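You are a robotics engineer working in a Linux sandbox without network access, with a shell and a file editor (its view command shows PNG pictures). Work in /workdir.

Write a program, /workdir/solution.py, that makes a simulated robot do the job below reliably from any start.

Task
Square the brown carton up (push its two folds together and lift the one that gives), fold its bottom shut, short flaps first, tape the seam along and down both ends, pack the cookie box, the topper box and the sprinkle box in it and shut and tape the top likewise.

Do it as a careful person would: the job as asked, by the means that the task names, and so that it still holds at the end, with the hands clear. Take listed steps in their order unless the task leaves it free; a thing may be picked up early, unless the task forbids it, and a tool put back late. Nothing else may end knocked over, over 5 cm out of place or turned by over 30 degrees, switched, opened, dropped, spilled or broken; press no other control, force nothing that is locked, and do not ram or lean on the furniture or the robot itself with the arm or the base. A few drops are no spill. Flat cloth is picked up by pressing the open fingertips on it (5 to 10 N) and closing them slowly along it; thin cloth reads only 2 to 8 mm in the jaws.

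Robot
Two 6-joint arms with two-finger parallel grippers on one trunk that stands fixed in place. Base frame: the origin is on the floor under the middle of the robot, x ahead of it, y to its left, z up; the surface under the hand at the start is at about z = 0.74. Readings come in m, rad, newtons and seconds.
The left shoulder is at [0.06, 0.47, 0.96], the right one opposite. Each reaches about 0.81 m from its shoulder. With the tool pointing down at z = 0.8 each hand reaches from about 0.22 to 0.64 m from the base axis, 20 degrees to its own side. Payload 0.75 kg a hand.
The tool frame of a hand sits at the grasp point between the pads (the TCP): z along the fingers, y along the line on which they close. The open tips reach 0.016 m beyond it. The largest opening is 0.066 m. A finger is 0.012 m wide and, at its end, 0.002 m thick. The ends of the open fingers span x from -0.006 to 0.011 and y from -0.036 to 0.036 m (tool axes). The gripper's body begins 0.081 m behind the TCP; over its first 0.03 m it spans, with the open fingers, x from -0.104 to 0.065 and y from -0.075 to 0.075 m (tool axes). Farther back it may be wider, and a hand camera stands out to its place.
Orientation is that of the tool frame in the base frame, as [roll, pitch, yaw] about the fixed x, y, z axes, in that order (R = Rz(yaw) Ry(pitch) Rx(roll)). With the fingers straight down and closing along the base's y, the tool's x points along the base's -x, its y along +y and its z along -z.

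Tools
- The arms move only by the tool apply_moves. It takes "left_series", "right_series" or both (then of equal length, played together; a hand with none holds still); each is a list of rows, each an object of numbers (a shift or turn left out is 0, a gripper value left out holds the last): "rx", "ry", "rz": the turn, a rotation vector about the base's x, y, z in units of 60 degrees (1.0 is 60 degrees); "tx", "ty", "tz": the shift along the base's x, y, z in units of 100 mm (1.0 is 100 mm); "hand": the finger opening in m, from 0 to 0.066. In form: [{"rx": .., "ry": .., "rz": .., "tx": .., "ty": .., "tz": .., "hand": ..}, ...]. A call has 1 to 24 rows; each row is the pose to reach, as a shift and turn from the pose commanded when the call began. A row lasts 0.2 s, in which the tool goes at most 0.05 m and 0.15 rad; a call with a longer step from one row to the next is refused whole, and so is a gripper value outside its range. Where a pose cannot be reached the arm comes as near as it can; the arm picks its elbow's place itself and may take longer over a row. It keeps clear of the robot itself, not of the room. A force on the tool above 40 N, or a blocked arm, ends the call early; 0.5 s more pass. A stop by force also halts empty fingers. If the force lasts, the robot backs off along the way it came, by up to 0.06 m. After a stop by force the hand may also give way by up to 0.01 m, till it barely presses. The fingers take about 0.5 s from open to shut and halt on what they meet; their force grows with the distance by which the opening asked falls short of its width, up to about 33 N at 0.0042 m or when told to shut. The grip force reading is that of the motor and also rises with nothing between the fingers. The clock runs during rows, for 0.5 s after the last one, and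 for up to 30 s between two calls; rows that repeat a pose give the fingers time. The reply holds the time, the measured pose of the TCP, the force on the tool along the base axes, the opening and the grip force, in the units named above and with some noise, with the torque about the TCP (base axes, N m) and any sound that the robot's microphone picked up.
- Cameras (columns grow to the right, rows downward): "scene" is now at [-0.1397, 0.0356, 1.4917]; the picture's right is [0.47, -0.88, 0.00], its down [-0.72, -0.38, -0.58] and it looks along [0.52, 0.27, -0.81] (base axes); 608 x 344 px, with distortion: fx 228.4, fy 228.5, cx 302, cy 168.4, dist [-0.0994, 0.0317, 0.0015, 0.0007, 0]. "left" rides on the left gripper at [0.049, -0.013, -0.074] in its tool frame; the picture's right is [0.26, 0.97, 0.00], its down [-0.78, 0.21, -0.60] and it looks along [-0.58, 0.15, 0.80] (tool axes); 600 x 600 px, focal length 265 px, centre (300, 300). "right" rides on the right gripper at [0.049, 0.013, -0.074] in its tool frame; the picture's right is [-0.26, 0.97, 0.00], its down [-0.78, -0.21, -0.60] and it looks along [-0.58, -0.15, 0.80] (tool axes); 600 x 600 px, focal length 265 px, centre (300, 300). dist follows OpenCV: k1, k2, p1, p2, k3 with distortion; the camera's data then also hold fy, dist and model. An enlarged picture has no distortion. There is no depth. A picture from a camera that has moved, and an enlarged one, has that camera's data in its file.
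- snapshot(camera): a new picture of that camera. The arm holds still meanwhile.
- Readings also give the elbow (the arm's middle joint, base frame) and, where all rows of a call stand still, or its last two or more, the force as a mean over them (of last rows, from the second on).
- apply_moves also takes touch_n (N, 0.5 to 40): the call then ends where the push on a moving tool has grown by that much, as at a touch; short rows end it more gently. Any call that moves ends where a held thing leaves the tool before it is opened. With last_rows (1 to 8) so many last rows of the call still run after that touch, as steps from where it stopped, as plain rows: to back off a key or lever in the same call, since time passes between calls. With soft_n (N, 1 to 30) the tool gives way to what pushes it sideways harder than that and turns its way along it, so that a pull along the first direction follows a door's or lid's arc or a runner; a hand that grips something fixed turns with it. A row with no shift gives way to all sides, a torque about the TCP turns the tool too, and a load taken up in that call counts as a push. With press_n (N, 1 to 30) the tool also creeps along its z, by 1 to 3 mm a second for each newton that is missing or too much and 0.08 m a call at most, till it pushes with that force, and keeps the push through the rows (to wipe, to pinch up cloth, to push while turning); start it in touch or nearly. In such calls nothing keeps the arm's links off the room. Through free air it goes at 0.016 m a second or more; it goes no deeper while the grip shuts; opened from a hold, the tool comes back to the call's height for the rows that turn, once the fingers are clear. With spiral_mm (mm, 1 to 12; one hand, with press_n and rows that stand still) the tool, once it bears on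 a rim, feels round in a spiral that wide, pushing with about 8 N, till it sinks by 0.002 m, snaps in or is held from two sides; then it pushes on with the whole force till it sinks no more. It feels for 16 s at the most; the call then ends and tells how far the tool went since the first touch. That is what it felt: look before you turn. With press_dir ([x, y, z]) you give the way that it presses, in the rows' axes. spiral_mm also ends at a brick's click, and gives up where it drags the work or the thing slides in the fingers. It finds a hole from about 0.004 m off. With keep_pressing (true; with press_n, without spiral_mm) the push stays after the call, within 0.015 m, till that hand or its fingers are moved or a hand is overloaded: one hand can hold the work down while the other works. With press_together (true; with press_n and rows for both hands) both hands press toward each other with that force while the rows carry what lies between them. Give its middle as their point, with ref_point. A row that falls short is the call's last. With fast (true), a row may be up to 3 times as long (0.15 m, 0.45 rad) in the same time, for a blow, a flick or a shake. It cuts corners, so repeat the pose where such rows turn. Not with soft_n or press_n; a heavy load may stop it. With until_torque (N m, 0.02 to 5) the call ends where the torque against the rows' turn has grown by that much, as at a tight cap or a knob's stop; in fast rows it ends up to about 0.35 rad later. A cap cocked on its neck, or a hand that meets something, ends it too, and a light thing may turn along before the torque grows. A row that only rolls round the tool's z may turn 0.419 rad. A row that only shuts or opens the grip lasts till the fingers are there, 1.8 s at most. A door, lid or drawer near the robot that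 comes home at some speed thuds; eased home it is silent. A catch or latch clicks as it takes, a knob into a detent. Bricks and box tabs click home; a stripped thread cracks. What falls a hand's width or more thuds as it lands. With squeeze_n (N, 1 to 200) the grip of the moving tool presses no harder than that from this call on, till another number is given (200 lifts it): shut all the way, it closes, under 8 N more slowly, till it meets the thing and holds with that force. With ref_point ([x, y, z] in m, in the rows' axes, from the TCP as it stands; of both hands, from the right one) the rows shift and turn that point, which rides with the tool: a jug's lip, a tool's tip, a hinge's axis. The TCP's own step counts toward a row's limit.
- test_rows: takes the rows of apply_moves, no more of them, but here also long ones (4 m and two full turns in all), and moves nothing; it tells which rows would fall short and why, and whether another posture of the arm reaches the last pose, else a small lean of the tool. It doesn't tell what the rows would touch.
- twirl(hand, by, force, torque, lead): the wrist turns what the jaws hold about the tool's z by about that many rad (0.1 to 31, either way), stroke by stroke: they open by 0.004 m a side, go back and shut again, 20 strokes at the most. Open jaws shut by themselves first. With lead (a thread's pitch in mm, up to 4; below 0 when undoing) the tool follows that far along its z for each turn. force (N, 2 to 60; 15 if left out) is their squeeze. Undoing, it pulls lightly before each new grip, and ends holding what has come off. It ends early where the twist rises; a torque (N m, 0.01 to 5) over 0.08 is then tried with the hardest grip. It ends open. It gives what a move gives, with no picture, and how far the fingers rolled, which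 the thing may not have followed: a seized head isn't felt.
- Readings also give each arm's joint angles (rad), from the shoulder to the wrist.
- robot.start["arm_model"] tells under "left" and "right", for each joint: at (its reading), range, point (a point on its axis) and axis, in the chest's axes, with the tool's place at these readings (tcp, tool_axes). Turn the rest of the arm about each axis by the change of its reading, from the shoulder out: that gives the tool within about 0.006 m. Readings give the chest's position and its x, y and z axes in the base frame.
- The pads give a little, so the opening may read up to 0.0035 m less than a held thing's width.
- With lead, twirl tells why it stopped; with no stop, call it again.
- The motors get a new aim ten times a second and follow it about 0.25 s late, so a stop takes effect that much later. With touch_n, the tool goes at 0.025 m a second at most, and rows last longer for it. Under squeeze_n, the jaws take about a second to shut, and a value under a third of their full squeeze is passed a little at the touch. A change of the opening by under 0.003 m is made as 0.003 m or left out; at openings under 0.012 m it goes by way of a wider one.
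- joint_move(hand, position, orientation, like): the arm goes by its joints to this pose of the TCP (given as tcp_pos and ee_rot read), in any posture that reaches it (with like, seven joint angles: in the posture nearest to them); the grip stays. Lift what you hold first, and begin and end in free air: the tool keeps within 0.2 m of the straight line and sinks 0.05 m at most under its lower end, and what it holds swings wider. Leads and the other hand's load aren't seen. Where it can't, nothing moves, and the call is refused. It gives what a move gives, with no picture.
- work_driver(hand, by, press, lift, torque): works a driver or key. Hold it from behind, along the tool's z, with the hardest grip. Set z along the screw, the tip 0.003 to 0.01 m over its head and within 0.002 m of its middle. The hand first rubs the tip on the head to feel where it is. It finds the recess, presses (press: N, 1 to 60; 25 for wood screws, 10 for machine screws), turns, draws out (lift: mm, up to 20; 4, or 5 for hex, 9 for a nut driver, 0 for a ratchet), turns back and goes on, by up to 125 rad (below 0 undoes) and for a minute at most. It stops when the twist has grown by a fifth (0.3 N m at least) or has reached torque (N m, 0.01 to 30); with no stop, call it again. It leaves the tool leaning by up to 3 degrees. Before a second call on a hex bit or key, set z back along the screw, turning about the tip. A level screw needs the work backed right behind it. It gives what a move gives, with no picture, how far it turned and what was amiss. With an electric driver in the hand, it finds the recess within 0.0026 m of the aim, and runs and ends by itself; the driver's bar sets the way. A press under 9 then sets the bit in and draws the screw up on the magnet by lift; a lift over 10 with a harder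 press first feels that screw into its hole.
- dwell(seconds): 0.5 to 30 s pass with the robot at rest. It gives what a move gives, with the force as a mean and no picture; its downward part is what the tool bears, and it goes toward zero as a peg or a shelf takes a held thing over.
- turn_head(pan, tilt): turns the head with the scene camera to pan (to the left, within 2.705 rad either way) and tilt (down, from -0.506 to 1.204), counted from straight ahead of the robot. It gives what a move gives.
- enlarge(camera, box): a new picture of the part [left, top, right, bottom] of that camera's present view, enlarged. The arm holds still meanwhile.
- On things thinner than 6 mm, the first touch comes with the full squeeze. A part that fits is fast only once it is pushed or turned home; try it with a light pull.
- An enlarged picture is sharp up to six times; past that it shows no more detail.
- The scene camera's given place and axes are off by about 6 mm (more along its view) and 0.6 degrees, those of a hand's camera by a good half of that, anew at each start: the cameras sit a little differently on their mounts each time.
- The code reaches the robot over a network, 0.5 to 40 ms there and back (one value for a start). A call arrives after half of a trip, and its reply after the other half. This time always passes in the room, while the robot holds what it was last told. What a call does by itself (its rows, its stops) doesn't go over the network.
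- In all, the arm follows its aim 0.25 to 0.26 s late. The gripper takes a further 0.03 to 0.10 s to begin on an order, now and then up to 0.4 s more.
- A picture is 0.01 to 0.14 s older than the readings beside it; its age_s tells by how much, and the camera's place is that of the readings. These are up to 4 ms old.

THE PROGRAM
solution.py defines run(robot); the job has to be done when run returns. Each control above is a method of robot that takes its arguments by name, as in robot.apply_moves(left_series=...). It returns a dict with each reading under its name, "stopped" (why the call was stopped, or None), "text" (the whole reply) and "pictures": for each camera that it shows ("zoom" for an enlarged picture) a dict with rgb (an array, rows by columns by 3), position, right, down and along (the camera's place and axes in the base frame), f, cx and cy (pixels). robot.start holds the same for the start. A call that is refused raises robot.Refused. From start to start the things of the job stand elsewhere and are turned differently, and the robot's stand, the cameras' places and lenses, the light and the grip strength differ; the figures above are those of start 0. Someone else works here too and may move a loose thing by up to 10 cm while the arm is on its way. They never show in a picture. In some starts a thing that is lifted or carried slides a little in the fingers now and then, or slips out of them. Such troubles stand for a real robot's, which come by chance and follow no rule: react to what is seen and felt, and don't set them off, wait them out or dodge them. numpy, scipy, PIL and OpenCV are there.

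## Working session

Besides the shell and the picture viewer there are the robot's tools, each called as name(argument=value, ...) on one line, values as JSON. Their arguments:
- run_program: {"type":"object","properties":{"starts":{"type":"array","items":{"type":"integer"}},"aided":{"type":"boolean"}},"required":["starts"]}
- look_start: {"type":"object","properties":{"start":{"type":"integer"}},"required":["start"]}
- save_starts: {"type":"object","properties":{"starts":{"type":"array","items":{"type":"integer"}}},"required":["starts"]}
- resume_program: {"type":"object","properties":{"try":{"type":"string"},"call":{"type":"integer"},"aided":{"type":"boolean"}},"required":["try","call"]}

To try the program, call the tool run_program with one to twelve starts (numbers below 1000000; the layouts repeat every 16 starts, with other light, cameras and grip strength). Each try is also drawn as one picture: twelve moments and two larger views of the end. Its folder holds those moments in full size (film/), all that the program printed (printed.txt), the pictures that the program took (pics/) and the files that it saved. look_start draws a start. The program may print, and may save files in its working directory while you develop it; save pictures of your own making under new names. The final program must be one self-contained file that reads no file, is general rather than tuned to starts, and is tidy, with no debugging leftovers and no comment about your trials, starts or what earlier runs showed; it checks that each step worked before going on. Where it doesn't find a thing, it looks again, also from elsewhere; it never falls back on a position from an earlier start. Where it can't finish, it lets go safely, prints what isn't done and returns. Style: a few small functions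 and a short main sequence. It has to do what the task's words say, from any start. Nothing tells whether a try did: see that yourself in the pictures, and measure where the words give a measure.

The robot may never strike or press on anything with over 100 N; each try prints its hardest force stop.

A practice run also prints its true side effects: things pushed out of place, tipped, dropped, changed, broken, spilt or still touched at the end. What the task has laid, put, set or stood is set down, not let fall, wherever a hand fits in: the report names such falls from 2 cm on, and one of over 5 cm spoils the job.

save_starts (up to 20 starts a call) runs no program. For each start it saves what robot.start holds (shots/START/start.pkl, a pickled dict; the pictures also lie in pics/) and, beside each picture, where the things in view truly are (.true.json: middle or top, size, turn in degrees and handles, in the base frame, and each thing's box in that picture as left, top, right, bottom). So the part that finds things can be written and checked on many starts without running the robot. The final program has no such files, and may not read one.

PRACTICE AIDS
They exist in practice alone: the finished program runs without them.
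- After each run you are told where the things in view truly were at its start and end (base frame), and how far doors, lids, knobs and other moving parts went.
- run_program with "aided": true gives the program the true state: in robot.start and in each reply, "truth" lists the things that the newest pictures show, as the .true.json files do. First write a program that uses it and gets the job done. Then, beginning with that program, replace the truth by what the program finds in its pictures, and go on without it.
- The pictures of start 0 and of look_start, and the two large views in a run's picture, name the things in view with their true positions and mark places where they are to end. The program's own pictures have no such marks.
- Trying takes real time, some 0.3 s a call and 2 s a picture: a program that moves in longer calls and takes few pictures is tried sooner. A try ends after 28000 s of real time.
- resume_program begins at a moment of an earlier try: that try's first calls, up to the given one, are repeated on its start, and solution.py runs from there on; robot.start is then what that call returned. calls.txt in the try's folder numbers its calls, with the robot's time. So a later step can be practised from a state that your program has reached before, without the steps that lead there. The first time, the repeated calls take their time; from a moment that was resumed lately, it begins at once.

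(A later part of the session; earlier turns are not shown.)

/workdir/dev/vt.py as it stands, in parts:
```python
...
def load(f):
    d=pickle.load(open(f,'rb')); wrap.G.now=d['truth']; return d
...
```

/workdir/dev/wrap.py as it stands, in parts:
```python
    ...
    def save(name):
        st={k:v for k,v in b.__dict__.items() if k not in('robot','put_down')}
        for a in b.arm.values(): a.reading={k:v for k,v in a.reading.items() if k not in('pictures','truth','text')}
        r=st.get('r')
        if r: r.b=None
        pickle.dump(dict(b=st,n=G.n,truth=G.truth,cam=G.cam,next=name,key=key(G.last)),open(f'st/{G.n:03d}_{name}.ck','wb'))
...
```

View /workdir/v/a.png

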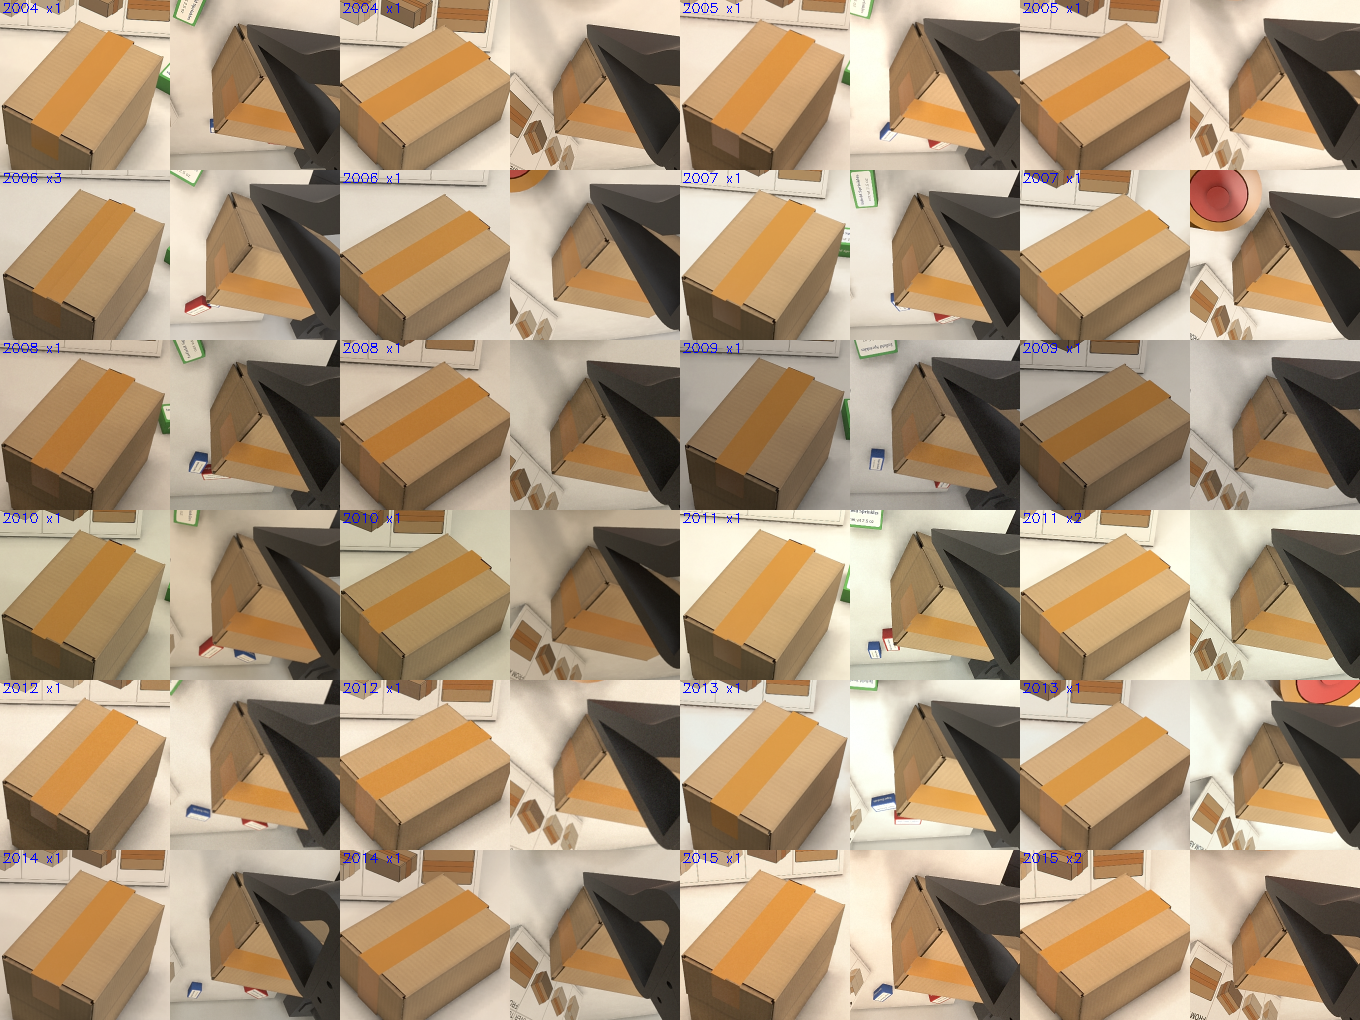

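```bash
cd /workdir; cat dev/pv.py; cat > /tmp/ins.py <<'EOF'
import sys,glob,json,cv2,numpy as np
from PIL import Image
ims=[]
for r in sorted(glob.glob(f'/workdir/runs/{sys.argv[1]}*')):
    fs=sorted(glob.glob(r+'/pics/*_left.png')+glob.glob(r+'/pics/*_right.png'),key=lambda f:int(f.split('/')[-1].split('_')[0]))
    c=[f for f in fs if (lambda p:abs(p[1])<.13 and .9<p[2]<1.0 and p[0]<.45)(json.load(open(f[:-3]+'json'))['position'])]
    im=np.array(Image.open(c[-1]).convert('RGB')); im=((im/255.)**.7*255).astype('uint8'); im=cv2.resize(im,(260,260),interpolation=cv2.INTER_AREA)
    cv2.putText(im,r.split('start')[1]+' '+c[-1].split('/')[-1],(2,12),0,.45,(0,0,255)); ims.append(im)
while len(ims)%4: ims.append(ims[0]*0)
Image.fromarray(np.vstack([np.hstack(ims[i:i+4]) for i in range(0,len(ims),4)])).save('/workdir/v/b.png')
EOF
python /tmp/ins.py 079; for s in 2006 2014 2015; do echo == $s; cat runs/079_start$s/printed.txt; grep -v "apply_moves$\|enlarge$" runs/079_start$s/calls.txt | tr '\n' ';' | cut -c1-1500; echo; done
```

```text
import sys,glob,cv2,numpy as np
from PIL import Image
# pv cols scale gamma run:pattern... : montage of pics/*.png
cols,s,g=int(sys.argv[1]),float(sys.argv[2]),float(sys.argv[3]); ims=[]
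for p in sys.argv[4:]:
    r,ks=p.split(':')
    for k in ks.split(','):
      fs=sorted(glob.glob(f'/workdir/runs/{r}/pics/*.png'))
      for f in ([fs[int(k)]] if k[0]=='-' else sorted(glob.glob(f'/workdir/runs/{r}/pics/{k}*.png'))):
        im=np.array(Image.open(f).convert('RGB')); im=((im/255.)**g*255).astype('uint8')
        if im.shape[0]==im.shape[1]: im=im[130:470]
        im=cv2.resize(im,(int(608*s),int(344*s)),interpolation=cv2.INTER_AREA)
        cv2.putText(im,f.split('/')[-3][9:]+' '+f.split('/')[-1][:-4],(2,12),0,.4,(0,0,255)); ims.append(im)
while len(ims)%cols: ims.append(ims[0]*0)
Image.fromarray(np.vstack([np.hstack(ims[i:i+cols]) for i in range(0,len(ims),cols)])).save('/workdir/v/a.png')
== 2006
Trouble: stopped in row 3 (right hand): the held thing left the tool; the commanded pose is now the measured one
The carton is packed and taped.
1 1.2 s turn_head;2 1.2 s snapshot;19 27.1 s snapshot;20 27.4 s snapshot;79 139.9 s dwell;107 192.2 s joint_move;173 293.6 s joint_move;179 302.1 s snapshot;184 312.4 s joint_move;215 370.2 s joint_move;221 378.6 s snapshot;226 389.0 s joint_move;237 405.2 s joint_move;254 440.4 s joint_move;287 499.9 s joint_move;293 508.4 s snapshot;297 516.0 s joint_move;298 519.4 s joint_move;305 534.4 s joint_move;335 588.6 s snapshot;347 609.6 s snapshot;353 618.8 s snapshot;365 639.7 s snapshot;371 648.8 s snapshot;383 667.4 s snapshot;391 703.9 s dwell;415 747.5 s joint_move;488 854.9 s joint_move;494 862.6 s snapshot;

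== 2014
Trouble: the carton does not slide to where it is taped
The carton is packed and taped.
1 1.2 s turn_head;2 1.2 s snapshot;19 27.9 s snapshot;20 28.2 s snapshot;85 149.8 s dwell;113 203.4 s joint_move;177 304.6 s joint_move;183 313.1 s snapshot;187 320.7 s joint_move;188 324.2 s joint_move;195 338.6 s joint_move;225 406.9 s snapshot;237 427.7 s snapshot;243 437.0 s snapshot;255 458.3 s snapshot;261 468.2 s snapshot;273 489.4 s snapshot;281 526.1 s dwell;330 614.0 s joint_move;399 718.5 s joint_move;405 727.9 s snapshot;

== 2015
Trouble: the gun does not sit in the hand as it should
The carton is packed and taped.
1 1.2 s turn_head;2 1.2 s snapshot;19 26.7 s snapshot;20 27.0 s snapshot;78 138.4 s dwell;106 196.9 s joint_move;172 298.0 s joint_move;178 306.3 s snapshot;182 313.8 s joint_move;183 317.2 s joint_move;190 331.6 s joint_move;220 400.7 s snapshot;232 420.9 s snapshot;238 430.2 s snapshot;250 450.8 s snapshot;256 470.7 s snapshot;268 489.4 s snapshot;276 526.7 s dwell;300 570.4 s joint_move;335 624.7 s joint_move;344 637.0 s joint_move;396 718.9 s joint_move;402 728.7 s snapshot;409 745.5 s joint_move;436 792.9 s joint_move;443 803.3 s snapshot;
```

View /workdir/v/b.png

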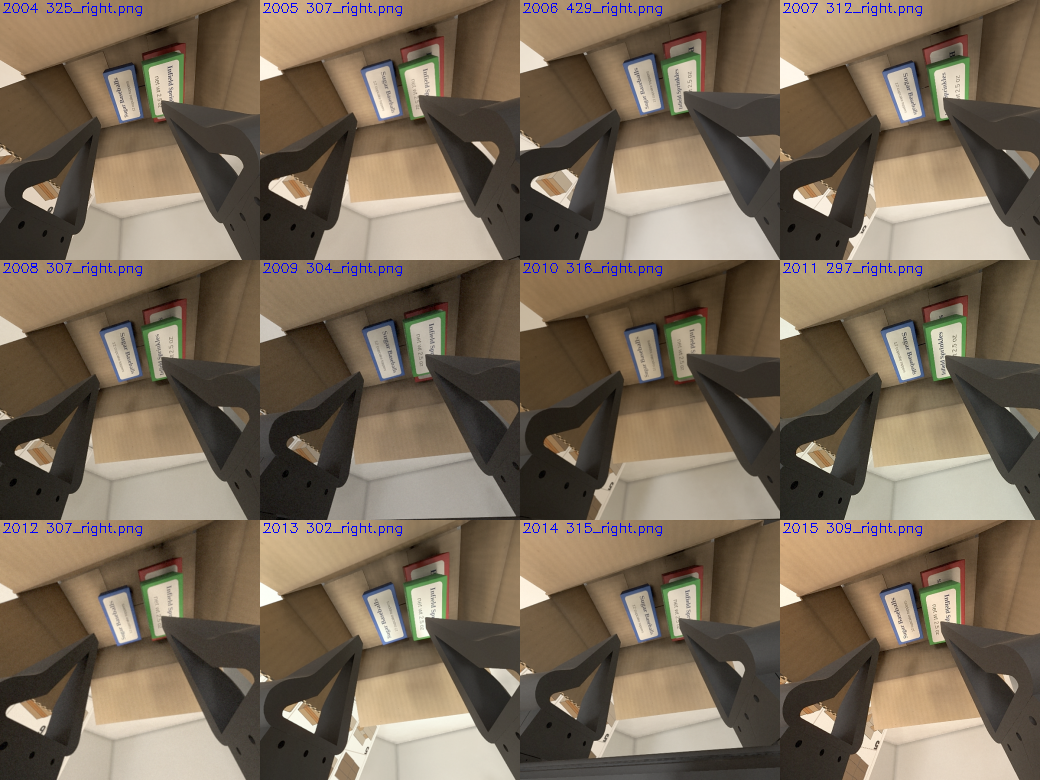

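```bash
cd /workdir; for s in 2006 2014 2015; do echo == $s; ls runs/079_start$s/pics/*.png | xargs -n1 basename | tr '\n' ' ' | sed 's/.png//g; s/_zoom/z/g; s/_right/r/g; s/_left/l/g; s/_scene/s/g'; echo; done; ls runs/079_start2006 runs/079_start2006/film; grep -n "" runs/079_start2006/calls.txt | sed -n 222,256p | cut -d: -f2 | tr '\n' ';'
```

```text
== 2006
000l 000r 000s 002s 005z 008z 010z 012z 015z 017z 020z 023l 024r 026z 034z 041z 049z 056z 080z 081z 092z 093z 101z 110z 126z 128z 133z 144z 160z 178z 208z 209z 211r 213z 214z 219z 227z 254z 255z 257r 259z 260z 265z 276z 277z 278z 290z 295z 302z 331z 332z 334r 336z 337z 349z 350z 360z 361z 375z 376z 377z 379l 392l 395z 396z 398l 411l 414z 415z 417r 429r 433z 451z 458z 459z 461z 466z 477z 491z 508z 542z 543z 545r 547z 
== 2014
000l 000r 000s 002s 005z 008z 010z 012z 015z 017z 020z 023l 024r 026z 034z 042z 049z 057z 065z 089z 090z 101z 102z 110z 119z 135z 137z 142z 153z 169z 187z 214z 215z 217r 220z 221z 233z 234z 244z 245z 259z 260z 261z 264l 277l 280z 281z 283l 296l 299z 300z 302r 315r 318z 337z 344z 352z 359z 371z 372z 374z 378z 391z 405z 422z 451z 452z 454r 456z 
== 2015
000l 000r 000s 002s 005z 008z 010z 012z 015z 017z 020z 023l 024r 026z 034z 041z 049z 056z 079z 080z 091z 092z 101z 110z 127z 129z 134z 145z 161z 178z 208z 209z 211r 214z 215z 227z 228z 238z 239z 253z 254z 255z 258l 271l 274z 275z 277l 290l 293z 294z 297r 309r 312z 331z 338z 339z 341z 346z 357z 373z 385z 387z 392z 402z 419z 447z 448z 450r 452z 456z 460z 471z 490z 491z 493r 495z 
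runs/079_start2006:
calls.txt
film
film.png
pics
printed.txt
solution.py

runs/079_start2006/film:
00_0s.png
01_34s.png
02_64s.png
03_105s.png
04_157s.png
05_200s.png
06_279s.png
07_348s.png
08_490s.png
09_671s.png
10_747s.png
11_866s.png
222 382.0 s apply_moves;223 382.3 s enlarge;224 382.6 s enlarge;225 384.6 s apply_moves;226 389.0 s joint_move;227 389.9 s apply_moves;228 389.9 s enlarge;229 392.1 s apply_moves;230 393.4 s apply_moves;231 396.6 s apply_moves;232 398.2 s apply_moves;233 399.0 s apply_moves;234 399.7 s apply_moves;235 400.4 s apply_moves;236 401.2 s apply_moves;237 405.2 s joint_move;238 405.9 s apply_moves;239 406.0 s enlarge;240 406.2 s enlarge;241 407.2 s enlarge;242 410.2 s apply_moves;243 412.1 s apply_moves;244 415.0 s apply_moves;245 420.9 s apply_moves;246 421.8 s apply_moves;247 427.1 s apply_moves;248 429.1 s apply_moves;249 430.8 s apply_moves;250 431.9 s apply_moves;251 433.4 s apply_moves;252 433.4 s enlarge;253 435.8 s apply_moves;254 440.4 s joint_move;255 441.3 s apply_moves;256 441.3 s enlarge;
```

```bash
cd /workdir; python dev/pv.py 3 .72 .8 079_start2006:209,211,255,257,276,332 079_start2014:337,344,352,359,371 079_start2015:357,373,385,448
```

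```text
(no output)
```

View /workdir/v/a.png

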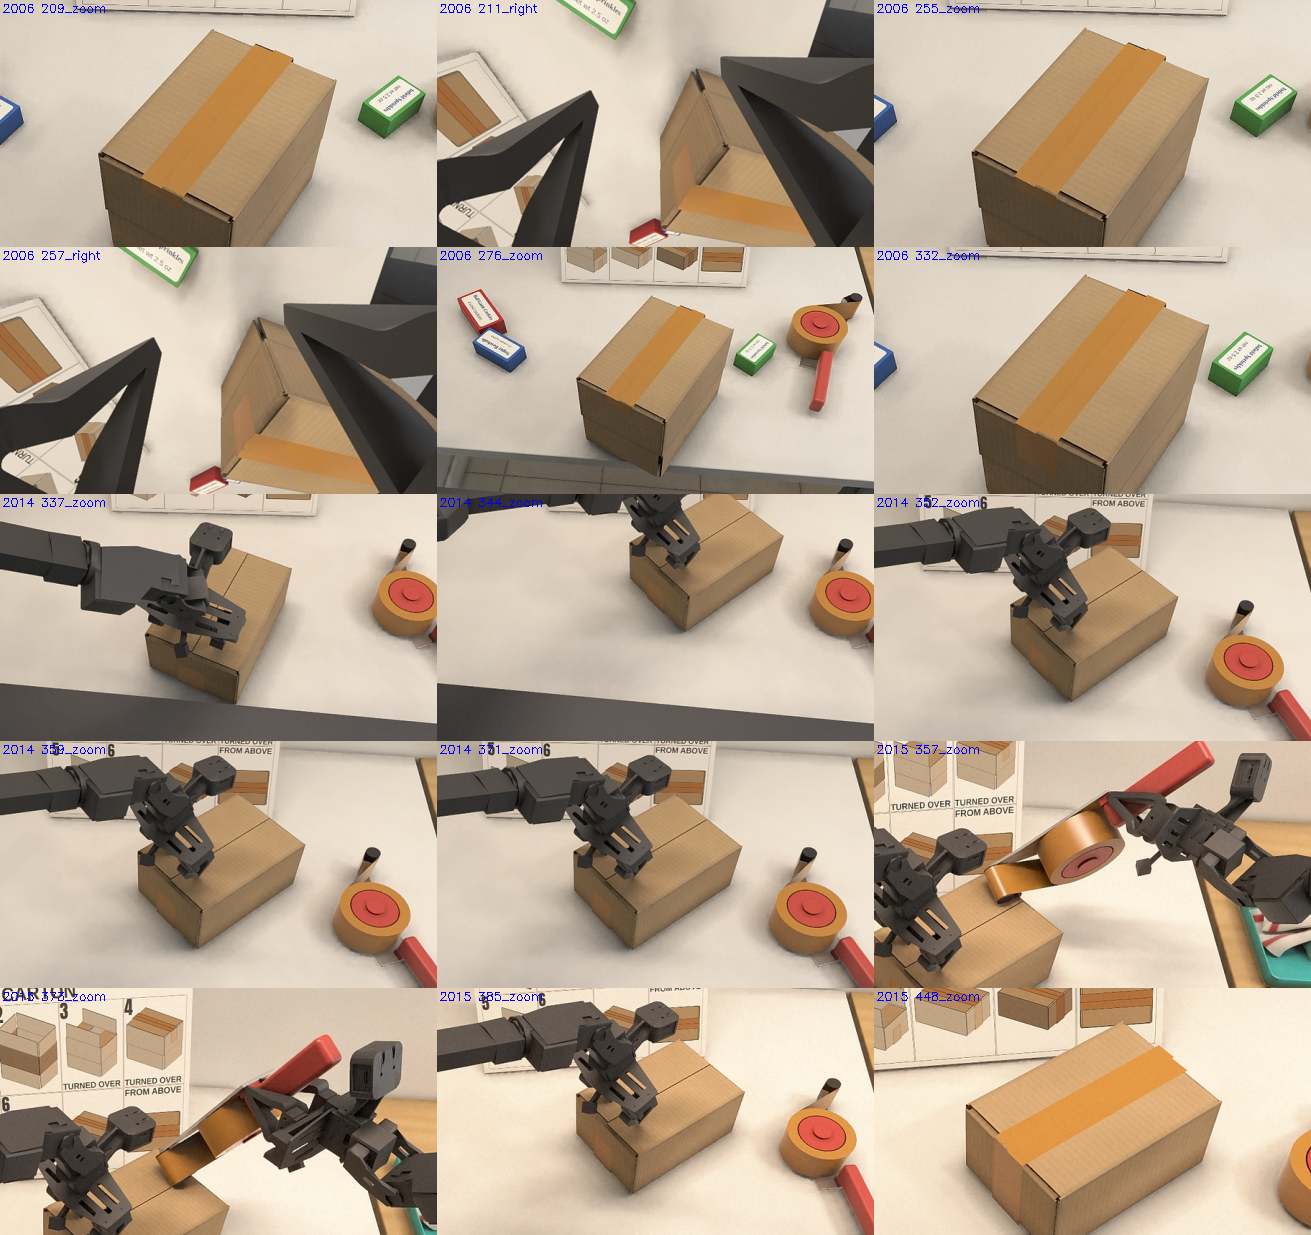

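```bash
cd /workdir; for s in 079_start2011 074_start1002 074_start1009; do echo == $s; ls runs/$s/pics/*.png | xargs -n1 basename | tr '\n' ' ' | sed 's/.png//g; s/_zoom/z/g; s/_right/r/g; s/_left/l/g; s/_scene/s/g' | cut -c75-; echo; done
```

```text
== 079_start2011
 042z 065z 066z 078z 079z 087z 096z 113z 115z 120z 131z 147z 165z 195z 196z 199r 201z 202z 214z 215z 225z 226z 241z 242z 243z 245l 258l 262z 263z 265l 278l 281z 282z 284r 297r 300z 319z 326z 327z 330z 334z 345z 360z 377z 406z 407z 409r 411z 415z 419z 429z 452z 453z 456r 458z 

== 074_start1002
 041z 049z 057z 064z 088z 089z 100z 101z 109z 118z 135z 137z 142z 153z 168z 186z 213z 214z 217r 219z 220z 232z 233z 243z 244z 258z 259z 260z 263l 276l 279z 280z 282l 295l 298z 299z 302r 314r 317z 336z 343z 344z 346z 351z 361z 377z 393z 420z 421z 423r 425z 426z 430z 438z 462z 463z 465r 467z 

== 074_start1009
 041z 049z 072z 073z 085z 086z 094z 103z 120z 122z 127z 138z 154z 172z 202z 203z 205r 207z 208z 221z 222z 232z 233z 248z 249z 250z 252l 265l 268z 269z 271l 284l 287z 288z 291r 303r 307z 325z 333z 334z 336z 340z 351z 365z 382z 412z 413z 415r 417z 418z 422z 429z 456z 457z 459r 461z 
```

```bash
cd /workdir; python dev/pv.py 4 .56 .7 079_start2011:407,409,453,456 079_start2015:448,450,491,493 074_start1002:421,423,463,465 074_start1009:413,415,457,459
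```

```text
(no output)
```

View /workdir/v/a.png

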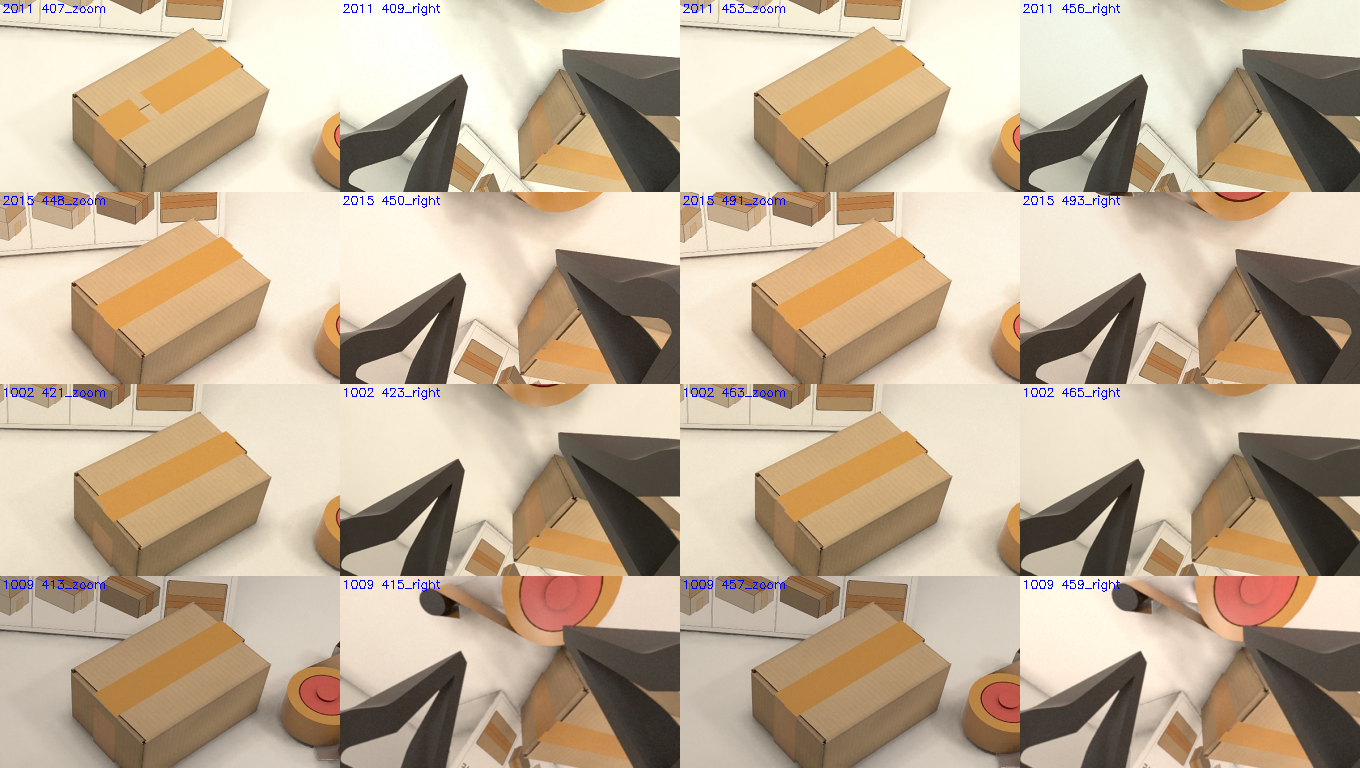

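```bash
cd /workdir; cat dev/sol_main.py
cp dev/sol_main.py solution.py; rm -rf src_079; cp -r src src_079
```

```text
import sys; sys.path.insert(0,'/workdir/dev')
import wrap,warnings,numpy as np
warnings.filterwarnings('ignore')
STOP='end'
# start: for the bottom and the top, (n-th long move with the gun in hand, share of it)
DROP={64:((2,.5),(3,.5)),65:((3,.7),(2,.8)),66:((2,.9),(-1,.3)),67:((-1,.5),(2,.5)),68:((5,.5),(-1,.7)),69:((-1,.2),(5,.5)),70:((2,.7),(3,.95)),71:((3,.3),(-1,.1))}
NAMES='survey open stand tuck shut tape gun flip upright splay cookie topper sprinkle shut2 slide tape2 gun2'.split()
def run(robot):
    m=wrap.build('abcdefg'); wrap.hook(m); S=dict(plan=None,n=0)
    play=m.Bench.play; back=m.return_gun
    def play2(b,steps,**o):
        line=steps.get('right',[])
        if S['plan'] and b.put_down and b.put_down[1:]==('right',) and len(line)>=8:
            S['n']+=1
            if S['n']==S['plan'][0] or S['plan'][0]<0 and S.get('back'):
                k=max(1,int(len(line)*S['plan'][1])); S['plan']=None; s={h:l[:k] for h,l in steps.items()}; play(b,s,**o)
                w=b.arm['right'].want; print('DROPPED at',np.round(m.roller_at(w),3)); play(b,{'right':[w._replace(gap=.05)]*6+[w._replace(gap=0)]*3})
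                b.put_down=None; b.arm['right'].want=m.moved(b.arm['right'].want,0*m.Z); raise m.Trouble('(test) dropped')
        return play(b,steps,**o)
    def back2(b,c): S['back']=True; back(b,c)
    m.Bench.play=play2; m.return_gun=back2
    def att(n,f,*a):
        def g(b):
            S.update(plan=DROP.get(wrap.startno(),(None,None))[n=='tape2'] if n[:4]=='tape' else None,n=0,back=False)
            if not m.attempt(b,f,*a): b.holding=False; m.attempt(b,m.let_go); raise m.Trouble('gave up')
        return g
    wrap.play(robot,m,[(n,att(n,*s[1:])) for n,s in zip(NAMES,m.JOB)]+[('end',None)],STOP)
```

run_program(starts=[2006,1002,1009,3008,3009,3010,3011,3014,3015,3017,3021,3022], aided=true)

```text
start 2006: the program ran to its end; ended at 743 s after 423 calls; force stops 0; side effects: none; picture: runs/080_start2006/film.png
truly, at the start (base frame, m): brown carton middle [0.464, 0.069, 0.742], turned -98.0 degrees; cookie box middle [0.72, 0.322, 0.759], turned -143.0 degrees; brown carton inside top [0.422, 0.075, 0.818], turned -98.0 degrees; topper box middle [0.686, 0.15, 0.757], turned 50.0 degrees; sprinkle box middle [0.633, -0.189, 0.758], turned 139.0 degrees; brown carton left bottom flap middle [0.387, 0.115, 0.748], turned to 0.0 degrees (shut 90.0, open 0.0); brown carton left wall middle [0.468, 0.104, 0.748], turned to 2.0 degrees (shut 90.0, open 0.0); brown carton back bottom flap middle [0.358, -0.067, 0.751], turned to 0.0 degrees (shut 90.0, open 0.0); brown carton front bottom flap middle [0.378, 0.081, 0.742], turned to 0.0 degrees (shut 90.0, open 0.0); brown carton left top flap middle [0.55, 0.093, 0.748], turned to 0.0 degrees (shut 90.0, open 0.0); brown carton back wall middle [0.443, -0.079, 0.751], turned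 to 178.0 degrees (shut 90.0, open 0.0); brown carton front top flap middle [0.549, 0.058, 0.742], turned to 0.0 degrees (shut 90.0, open 0.0); brown carton back top flap middle [0.529, -0.091, 0.751], turned to 0.0 degrees (shut 90.0, open 0.0)
truly, at the end (base frame, m): brown carton middle [0.446, -0.108, 0.79], turned 134.0 degrees; cookie box middle [0.467, -0.017, 0.766], turned 44.0 degrees; brown carton inside top [0.501, -0.054, 0.748], turned 134.0 degrees; topper box middle [0.515, -0.068, 0.763], turned -137.0 degrees; small dropper bottle middle [0.408, -0.529, 0.773], turned -115.0 degrees; small dropper bottle middle [0.448, -0.571, 0.773], turned -90.0 degrees; small dropper bottle middle [0.408, -0.613, 0.773], turned -65.0 degrees; red tape gun middle [0.532, -0.343, 0.769], turned 6.0 degrees; small dropper bottle middle [0.448, -0.655, 0.773], turned -115.0 degrees; small dropper bottle middle [0.408, -0.697, 0.773], turned -90.0 degrees; brown carton front top flap middle [0.473, -0.081, 0.838], turned to 90.1 degrees (shut 90.0, open 0.0); colour holder middle [0.518, -0.655, 0.753], turned -90.0 degrees; brown carton left top flap middle [0.554, -0.108, 0.834], turned to 90.8 degrees (shut 90.0, open 0.0)
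truly, parts that move: brown carton left bottom flap turns from 90 (shut) to 0 (open) degrees: 0 at the start, -1.2 to 155.4 on the way, 89.7 at the end; brown carton left wall turns from 90 (shut) to 0 (open) degrees: 2 at the start, 2 to 135 on the way, 90.9 at the end; brown carton back bottom flap turns from 90 (shut) to 0 (open) degrees: 0 at the start, 0 to 90.5 on the way, 90 at the end; brown carton front bottom flap turns from 90 (shut) to 0 (open) degrees: 0 at the start, -0.9 to 90.4 on the way, 90 at the end; brown carton left top flap turns from 90 (shut) to 0 (open) degrees: 0 at the start, 0 to 151 on the way, 90.8 at the end; brown carton back wall turns from 90 (shut) to 0 (open) degrees: 178 at the start, 45 to 178 on the way, 89.1 at the end; brown carton front top flap turns from 90 (shut) to 0 (open) degrees: 0 at the start, -91.4 to 90.4 on the way, 90.1 at the end; brown carton back top flap turns from 90 (shut) to 0 (open) degrees: 0 at the start, -81 to 90.3 on the way, 90.3 at the end
stop before end call 423 rt 1368

start 1002: the program ran to its end; ended at 687 s after 388 calls; force stops 0; side effects: none; picture: runs/080_start1002/film.png
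truly, at the start (base frame, m): brown carton middle [0.392, 0.167, 0.742], turned 1.0 degrees; cookie box middle [0.548, 0.383, 0.759], turned -126.0 degrees; brown carton inside top [0.392, 0.125, 0.818], turned 1.0 degrees; topper box middle [0.391, 0.394, 0.757], turned -60.0 degrees; sprinkle box middle [0.55, -0.141, 0.758], turned 77.0 degrees; brown carton left bottom flap middle [0.357, 0.084, 0.748], turned to 0.0 degrees (shut 90.0, open 0.0); brown carton front bottom flap middle [0.392, 0.081, 0.742], turned to 0.1 degrees (shut 90.0, open 0.0); brown carton left top flap middle [0.356, 0.249, 0.748], turned to 0.0 degrees (shut 90.0, open 0.0); brown carton front top flap middle [0.391, 0.253, 0.742], turned to 0.0 degrees (shut 90.0, open 0.0); brown carton left wall middle [0.357, 0.167, 0.748], turned to 2.0 degrees (shut 90.0, open 0.0); brown carton back top flap middle [0.541, 0.255, 0.751], turned to 0.0 degrees (shut 90.0, open 0.0); brown carton back bottom flap middle [0.542, 0.082, 0.751], turned to 0.0 degrees (shut 90.0, open 0.0); brown carton back wall middle [0.542, 0.168, 0.751], turned to 178.0 degrees (shut 90.0, open 0.0); red tape gun middle [0.445, -0.319, 0.769], turned 0.0 degrees
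truly, at the end (base frame, m): brown carton middle [0.447, -0.096, 0.79], turned 131.0 degrees; cookie box middle [0.476, -0.012, 0.766], turned 39.0 degrees; topper box middle [0.524, -0.065, 0.763], turned -141.0 degrees; small dropper bottle middle [0.358, -0.529, 0.773], turned -115.0 degrees; small dropper bottle middle [0.398, -0.571, 0.773], turned -90.0 degrees; red tape gun middle [0.461, -0.318, 0.769], turned 2.0 degrees; small dropper bottle middle [0.358, -0.613, 0.773], turned -65.0 degrees; small dropper bottle middle [0.398, -0.655, 0.773], turned -115.0 degrees; small dropper bottle middle [0.358, -0.697, 0.773], turned -90.0 degrees; colour holder middle [0.468, -0.655, 0.753], turned -90.0 degrees; brown carton front top flap middle [0.476, -0.071, 0.838], turned to 90.2 degrees (shut 90.0, open 0.0); small dropper bottle middle [0.398, -0.739, 0.773], turned -65.0 degrees; brown carton left top flap middle [0.557, -0.103, 0.834], turned to 90.0 degrees (shut 90.0, open 0.0)
truly, parts that move: brown carton left bottom flap turns from 90 (shut) to 0 (open) degrees: 0 at the start, -1.2 to 155.4 on the way, 89.7 at the end; brown carton front bottom flap turns from 90 (shut) to 0 (open) degrees: 0.1 at the start, -1.2 to 90.4 on the way, 90 at the end; brown carton left top flap turns from 90 (shut) to 0 (open) degrees: 0 at the start, 0 to 149.3 on the way, 90 at the end; brown carton front top flap turns from 90 (shut) to 0 (open) degrees: 0 at the start, -91.8 to 90.5 on the way, 90.2 at the end; brown carton left wall turns from 90 (shut) to 0 (open) degrees: 2 at the start, 2 to 135 on the way, 92.2 at the end; brown carton back top flap turns from 90 (shut) to 0 (open) degrees: 0 at the start, -80.9 to 90.3 on the way, 90.3 at the end; brown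 carton back bottom flap turns from 90 (shut) to 0 (open) degrees: 0 at the start, 0 to 90.4 on the way, 90 at the end; brown carton back wall turns from 90 (shut) to 0 (open) degrees: 178 at the start, 45 to 178 on the way, 87.8 at the end
Trouble: it found no way there; nothing moved
stop before end call 387 rt 1314

start 1009: the program ran to its end; ended at 687 s after 367 calls; force stops 0; side effects: none; picture: runs/080_start1009/film.png
truly, at the start (base frame, m): brown carton middle [0.411, 0.215, 0.742], turned -117.0 degrees; cookie box middle [0.343, 0.423, 0.759], turned 58.0 degrees; brown carton inside top [0.374, 0.234, 0.818], turned -117.0 degrees; topper box middle [0.607, 0.373, 0.757], turned -74.0 degrees; sprinkle box middle [0.494, -0.097, 0.758], turned 51.0 degrees; brown carton back wall middle [0.343, 0.082, 0.751], turned to 178.0 degrees (shut 90.0, open 0.0); brown carton back bottom flap middle [0.266, 0.121, 0.751], turned to 0.0 degrees (shut 90.0, open 0.0); brown carton left bottom flap middle [0.354, 0.284, 0.748], turned to 0.0 degrees (shut 90.0, open 0.0); brown carton back top flap middle [0.42, 0.042, 0.751], turned to 0.0 degrees (shut 90.0, open 0.0); brown carton front bottom flap middle [0.334, 0.254, 0.742], turned to 0.0 degrees (shut 90.0, open 0.0); brown carton left wall middle [0.427, 0.246, 0.748], turned to 2.0 degrees (shut 90.0, open 0.0); brown carton left top flap middle [0.5, 0.209, 0.748], turned to 0.0 degrees (shut 90.0, open 0.0); brown carton front top flap middle [0.488, 0.176, 0.742], turned to 0.0 degrees (shut 90.0, open 0.0); red tape gun middle [0.466, -0.264, 0.769], turned 9.0 degrees
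truly, at the end (base frame, m): brown carton middle [0.452, -0.094, 0.79], turned 135.0 degrees; cookie box middle [0.472, -0.004, 0.766], turned -138.0 degrees; topper box middle [0.523, -0.052, 0.763], turned -136.0 degrees; small dropper bottle middle [0.308, -0.479, 0.773], turned -115.0 degrees; small dropper bottle middle [0.348, -0.521, 0.773], turned -90.0 degrees; small dropper bottle middle [0.308, -0.563, 0.773], turned -65.0 degrees; small dropper bottle middle [0.348, -0.605, 0.773], turned -115.0 degrees; red tape gun middle [0.473, -0.274, 0.769], turned 10.0 degrees; small dropper bottle middle [0.308, -0.647, 0.773], turned -90.0 degrees; colour holder middle [0.418, -0.605, 0.753], turned -90.0 degrees; small dropper bottle middle [0.348, -0.689, 0.773], turned -65.0 degrees; small dropper bottle middle [0.308, -0.731, 0.773], turned -115.0 degrees; brown carton front top flap middle [0.479, -0.067, 0.838], turned to 90.2 degrees (shut 90.0, open 0.0)
truly, parts that move: brown carton back wall turns from 90 (shut) to 0 (open) degrees: 178 at the start, 45 to 178 on the way, 88.9 at the end; brown carton back bottom flap turns from 90 (shut) to 0 (open) degrees: 0 at the start, 0 to 90.5 on the way, 90 at the end; brown carton left bottom flap turns from 90 (shut) to 0 (open) degrees: 0 at the start, -0.8 to 155.2 on the way, 89.7 at the end; brown carton back top flap turns from 90 (shut) to 0 (open) degrees: 0 at the start, -80.8 to 90.3 on the way, 90.3 at the end; brown carton front bottom flap turns from 90 (shut) to 0 (open) degrees: 0 at the start, -0.6 to 90.5 on the way, 90 at the end; brown carton left wall turns from 90 (shut) to 0 (open) degrees: 2 at the start, 2 to 135 on the way, 91.1 at the end; brown carton left top flap turns from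 90 (shut) to 0 (open) degrees: 0 at the start, 0 to 150.5 on the way, 90.5 at the end; brown carton front top flap turns from 90 (shut) to 0 (open) degrees: 0 at the start, -93.5 to 90.4 on the way, 90.2 at the end
stop before end call 367 rt 1281

start 3008: the program ran to its end; ended at 689 s after 379 calls; force stops 0; side effects: none; picture: runs/080_start3008/film.png
truly, at the start (base frame, m): brown carton middle [0.351, 0.137, 0.742], turned -71.0 degrees; cookie box middle [0.591, 0.167, 0.759], turned 154.0 degrees; brown carton inside top [0.312, 0.124, 0.818], turned -71.0 degrees; topper box middle [0.59, 0.387, 0.757], turned -179.0 degrees; sprinkle box middle [0.588, -0.134, 0.758], turned 13.0 degrees; brown carton back bottom flap middle [0.319, -0.033, 0.751], turned to 0.0 degrees (shut 90.0, open 0.0); brown carton back wall middle [0.4, -0.005, 0.751], turned to 178.0 degrees (shut 90.0, open 0.0); brown carton left top flap middle [0.418, 0.197, 0.748], turned to 0.0 degrees (shut 90.0, open 0.0); brown carton left wall middle [0.34, 0.17, 0.748], turned to 2.0 degrees (shut 90.0, open 0.0); brown carton front bottom flap middle [0.27, 0.109, 0.742], turned to 0.0 degrees (shut 90.0, open 0.0); brown carton front top flap middle [0.433, 0.165, 0.742], turned to 0.0 degrees (shut 90.0, open 0.0); brown carton left bottom flap middle [0.262, 0.144, 0.748], turned to 0.0 degrees (shut 90.0, open 0.0); brown carton back top flap middle [0.482, 0.024, 0.751], turned to 0.0 degrees (shut 90.0, open 0.0); red tape gun middle [0.468, -0.303, 0.769], turned 20.0 degrees
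truly, at the end (base frame, m): brown carton middle [0.444, -0.102, 0.79], turned 135.0 degrees; cookie box middle [0.467, -0.009, 0.766], turned 44.0 degrees; topper box middle [0.516, -0.059, 0.763], turned 44.0 degrees; small dropper bottle middle [0.308, -0.529, 0.773], turned -115.0 degrees; small dropper bottle middle [0.348, -0.571, 0.773], turned -90.0 degrees; small dropper bottle middle [0.308, -0.613, 0.773], turned -65.0 degrees; red tape gun middle [0.475, -0.312, 0.769], turned 18.0 degrees; small dropper bottle middle [0.348, -0.655, 0.773], turned -115.0 degrees; colour holder middle [0.418, -0.655, 0.753], turned -90.0 degrees; small dropper bottle middle [0.308, -0.697, 0.773], turned -90.0 degrees; brown carton front top flap middle [0.472, -0.075, 0.838], turned to 89.9 degrees (shut 90.0, open 0.0); small dropper bottle middle [0.348, -0.739, 0.773], turned -65.0 degrees; brown carton left top flap middle [0.553, -0.101, 0.834], turned to 90.4 degrees (shut 90.0, open 0.0)
truly, parts that move: brown carton back bottom flap turns from 90 (shut) to 0 (open) degrees: 0 at the start, -1.4 to 90.5 on the way, 90 at the end; brown carton back wall turns from 90 (shut) to 0 (open) degrees: 178 at the start, 45 to 178 on the way, 88.6 at the end; brown carton left top flap turns from 90 (shut) to 0 (open) degrees: 0 at the start, 0 to 150.4 on the way, 90.4 at the end; brown carton left wall turns from 90 (shut) to 0 (open) degrees: 2 at the start, 2 to 135 on the way, 91.4 at the end; brown carton front bottom flap turns from 90 (shut) to 0 (open) degrees: 0 at the start, -0.9 to 90.5 on the way, 90 at the end; brown carton front top flap turns from 90 (shut) to 0 (open) degrees: 0 at the start, -94.3 to 90.4 on the way, 89.9 at the end; brown carton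 left bottom flap turns from 90 (shut) to 0 (open) degrees: 0 at the start, -1.4 to 155.6 on the way, 89.7 at the end; brown carton back top flap turns from 90 (shut) to 0 (open) degrees: 0 at the start, -80 to 90.3 on the way, 90.1 at the end
stop before end call 379 rt 1326

start 3009: the program ran to its end; ended at 704 s after 384 calls; force stops 0; side effects: none; picture: runs/080_start3009/film.png
truly, at the start (base frame, m): brown carton middle [0.411, 0.215, 0.742], turned -117.0 degrees; cookie box middle [0.343, 0.423, 0.759], turned 58.0 degrees; brown carton inside top [0.373, 0.234, 0.818], turned -117.0 degrees; topper box middle [0.607, 0.373, 0.757], turned -74.0 degrees; sprinkle box middle [0.494, -0.097, 0.758], turned 51.0 degrees; brown carton back wall middle [0.343, 0.082, 0.751], turned to 178.0 degrees (shut 90.0, open 0.0); brown carton back bottom flap middle [0.266, 0.121, 0.751], turned to 0.0 degrees (shut 90.0, open 0.0); brown carton back top flap middle [0.42, 0.042, 0.751], turned to 0.0 degrees (shut 90.0, open 0.0); brown carton left bottom flap middle [0.353, 0.284, 0.748], turned to 0.0 degrees (shut 90.0, open 0.0); brown carton front bottom flap middle [0.334, 0.254, 0.742], turned to 0.0 degrees (shut 90.0, open 0.0); brown carton left wall middle [0.427, 0.246, 0.748], turned to 2.0 degrees (shut 90.0, open 0.0); brown carton front top flap middle [0.488, 0.176, 0.742], turned to 0.0 degrees (shut 90.0, open 0.0); brown carton left top flap middle [0.5, 0.209, 0.748], turned to 0.0 degrees (shut 90.0, open 0.0); red tape gun middle [0.466, -0.264, 0.769], turned 9.0 degrees
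truly, at the end (base frame, m): brown carton middle [0.457, -0.094, 0.79], turned 136.0 degrees; cookie box middle [0.477, -0.001, 0.766], turned -135.0 degrees; topper box middle [0.525, -0.051, 0.762], turned -135.0 degrees; small dropper bottle middle [0.308, -0.479, 0.773], turned -115.0 degrees; small dropper bottle middle [0.348, -0.521, 0.773], turned -90.0 degrees; small dropper bottle middle [0.308, -0.563, 0.773], turned -65.0 degrees; small dropper bottle middle [0.348, -0.605, 0.773], turned -115.0 degrees; red tape gun middle [0.471, -0.272, 0.769], turned 9.0 degrees; small dropper bottle middle [0.308, -0.647, 0.773], turned -90.0 degrees; colour holder middle [0.418, -0.605, 0.753], turned -90.0 degrees; small dropper bottle middle [0.348, -0.689, 0.773], turned -65.0 degrees; small dropper bottle middle [0.308, -0.731, 0.773], turned -115.0 degrees; brown carton front top flap middle [0.484, -0.067, 0.838], turned to 90.2 degrees (shut 90.0, open 0.0)
truly, parts that move: brown carton back wall turns from 90 (shut) to 0 (open) degrees: 178 at the start, 45 to 178 on the way, 89.5 at the end; brown carton back bottom flap turns from 90 (shut) to 0 (open) degrees: 0 at the start, 0 to 90.5 on the way, 90 at the end; brown carton back top flap turns from 90 (shut) to 0 (open) degrees: 0 at the start, -80.5 to 90.3 on the way, 90.3 at the end; brown carton left bottom flap turns from 90 (shut) to 0 (open) degrees: 0 at the start, -1.3 to 155.5 on the way, 89.7 at the end; brown carton front bottom flap turns from 90 (shut) to 0 (open) degrees: 0 at the start, -1.6 to 90.5 on the way, 90 at the end; brown carton left wall turns from 90 (shut) to 0 (open) degrees: 2 at the start, 2 to 135 on the way, 90.5 at the end; brown carton front top flap turns from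 90 (shut) to 0 (open) degrees: 0 at the start, -92.7 to 90.4 on the way, 90.2 at the end; brown carton left top flap turns from 90 (shut) to 0 (open) degrees: 0 at the start, 0 to 151.7 on the way, 91.2 at the end
Trouble: the topper box is not between the fingers
stop before end call 384 rt 1280

start 3010: the program ran to its end; ended at 703 s after 379 calls; force stops 0; side effects: none; picture: runs/080_start3010/film.png
truly, at the start (base frame, m): cookie box middle [0.42, 0.376, 0.759], turned -104.0 degrees; brown carton inside top [0.41, 0.152, 0.818], turned -96.0 degrees; topper box middle [0.707, 0.406, 0.757], turned 91.0 degrees; sprinkle box middle [0.695, -0.283, 0.758], turned 101.0 degrees; brown carton left bottom flap middle [0.374, 0.191, 0.748], turned to 0.0 degrees (shut 90.0, open 0.0); brown carton front bottom flap middle [0.366, 0.156, 0.742], turned to 0.0 degrees (shut 90.0, open 0.0); brown carton left wall middle [0.456, 0.182, 0.748], turned to 2.0 degrees (shut 90.0, open 0.0); brown carton left top flap middle [0.538, 0.173, 0.748], turned to 0.0 degrees (shut 90.0, open 0.0); brown carton back bottom flap middle [0.35, 0.007, 0.751], turned to 0.0 degrees (shut 90.0, open 0.0); brown carton front top flap middle [0.538, 0.138, 0.742], turned to 0.0 degrees (shut 90.0, open 0.0); brown carton back wall middle [0.436, -0.002, 0.751], turned to 178.0 degrees (shut 90.0, open 0.0); brown carton back top flap middle [0.521, -0.011, 0.751], turned to 0.0 degrees (shut 90.0, open 0.0); red tape gun middle [0.448, -0.285, 0.769], turned 10.0 degrees
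truly, at the end (base frame, m): brown carton middle [0.45, -0.105, 0.79], turned 132.0 degrees; cookie box middle [0.483, -0.008, 0.766], turned 42.0 degrees; topper box middle [0.522, -0.068, 0.763], turned 42.0 degrees; small dropper bottle middle [0.358, -0.529, 0.773], turned -115.0 degrees; small dropper bottle middle [0.398, -0.571, 0.773], turned -90.0 degrees; red tape gun middle [0.453, -0.296, 0.769], turned 8.0 degrees; small dropper bottle middle [0.358, -0.613, 0.773], turned -65.0 degrees; small dropper bottle middle [0.398, -0.655, 0.773], turned -115.0 degrees; small dropper bottle middle [0.358, -0.697, 0.773], turned -90.0 degrees; colour holder middle [0.468, -0.655, 0.753], turned -90.0 degrees; brown carton front top flap middle [0.479, -0.08, 0.838], turned to 90.2 degrees (shut 90.0, open 0.0); brown carton left top flap middle [0.557, -0.109, 0.833], turned to 91.7 degrees (shut 90.0, open 0.0); small dropper bottle middle [0.398, -0.739, 0.773], turned -65.0 degrees
truly, parts that move: brown carton left bottom flap turns from 90 (shut) to 0 (open) degrees: 0 at the start, -2.2 to 155.3 on the way, 89.7 at the end; brown carton front bottom flap turns from 90 (shut) to 0 (open) degrees: 0 at the start, -0.7 to 90.6 on the way, 90 at the end; brown carton left wall turns from 90 (shut) to 0 (open) degrees: 2 at the start, 2 to 135 on the way, 89.9 at the end; brown carton left top flap turns from 90 (shut) to 0 (open) degrees: 0 at the start, 0 to 152.4 on the way, 91.7 at the end; brown carton back bottom flap turns from 90 (shut) to 0 (open) degrees: 0 at the start, 0 to 90.6 on the way, 90 at the end; brown carton front top flap turns from 90 (shut) to 0 (open) degrees: 0 at the start, -92.2 to 90.4 on the way, 90.2 at the end; brown carton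 back wall turns from 90 (shut) to 0 (open) degrees: 178 at the start, 45 to 178 on the way, 90.1 at the end; brown carton back top flap turns from 90 (shut) to 0 (open) degrees: 0 at the start, -81.3 to 90.3 on the way, 90.3 at the end
stop before end call 379 rt 1350

start 3011: the program ran to its end; ended at 174 s after 128 calls; force stops 0; side effects: none; picture: runs/080_start3011/film.png
truly, at the start (base frame, m): brown carton middle [0.387, 0.044, 0.742], turned -95.0 degrees; cookie box middle [0.31, 0.327, 0.759], turned -99.0 degrees; brown carton inside top [0.345, 0.048, 0.818], turned -95.0 degrees; topper box middle [0.507, 0.229, 0.757], turned 64.0 degrees; sprinkle box middle [0.57, -0.108, 0.758], turned 128.0 degrees; brown carton back bottom flap middle [0.288, -0.098, 0.751], turned to 0.0 degrees (shut 90.0, open 0.0); brown carton back wall middle [0.374, -0.105, 0.751], turned to 178.0 degrees (shut 90.0, open 0.0); brown carton front bottom flap middle [0.301, 0.052, 0.742], turned to 0.0 degrees (shut 90.0, open 0.0); brown carton left bottom flap middle [0.308, 0.086, 0.748], turned to 0.0 degrees (shut 90.0, open 0.0); brown carton left wall middle [0.39, 0.079, 0.748], turned to 2.0 degrees (shut 90.0, open 0.0); brown carton back top flap middle [0.46, -0.113, 0.751], turned to 0.0 degrees (shut 90.0, open 0.0); brown carton left top flap middle [0.473, 0.072, 0.748], turned to 0.0 degrees (shut 90.0, open 0.0); brown carton front top flap middle [0.473, 0.036, 0.742], turned to 0.0 degrees (shut 90.0, open 0.0); red tape gun middle [0.42, -0.284, 0.769], turned -1.0 degrees; carton leaflet middle [0.74, 0.124, 0.873], turned -91.0 degrees
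truly, at the end (base frame, m): brown carton middle [0.417, 0.152, 0.742], turned -88.0 degrees; cookie box middle [0.284, 0.344, 0.759], turned -99.0 degrees; brown carton inside top [0.375, 0.151, 0.818], turned -88.0 degrees; topper box middle [0.568, 0.324, 0.757], turned 64.0 degrees; sprinkle box middle [0.555, -0.199, 0.758], turned 121.0 degrees; brown carton left bottom flap middle [0.331, 0.258, 0.819], turned to 1.3 degrees (shut 90.0, open 0.0); brown carton left wall middle [0.414, 0.262, 0.819], turned to 88.3 degrees (shut 90.0, open 0.0); brown carton back bottom flap middle [0.331, 0.145, 0.895], turned to -0.2 degrees (shut 90.0, open 0.0); small dropper bottle middle [0.308, -0.529, 0.773], turned -115.0 degrees; brown carton back wall middle [0.417, 0.148, 0.895], turned to 91.7 degrees (shut 90.0, open 0.0); brown carton left top flap middle [0.496, 0.263, 0.819], turned to 1.3 degrees (shut 90.0, open 0.0); small dropper bottle middle [0.348, -0.571, 0.773], turned -90.0 degrees; red tape gun middle [0.42, -0.284, 0.769], turned -1.0 degrees; small dropper bottle middle [0.308, -0.613, 0.773], turned -65.0 degrees; brown carton back top flap middle [0.504, 0.151, 0.895], turned to -0.2 degrees (shut 90.0, open 0.0); small dropper bottle middle [0.348, -0.655, 0.773], turned -115.0 degrees
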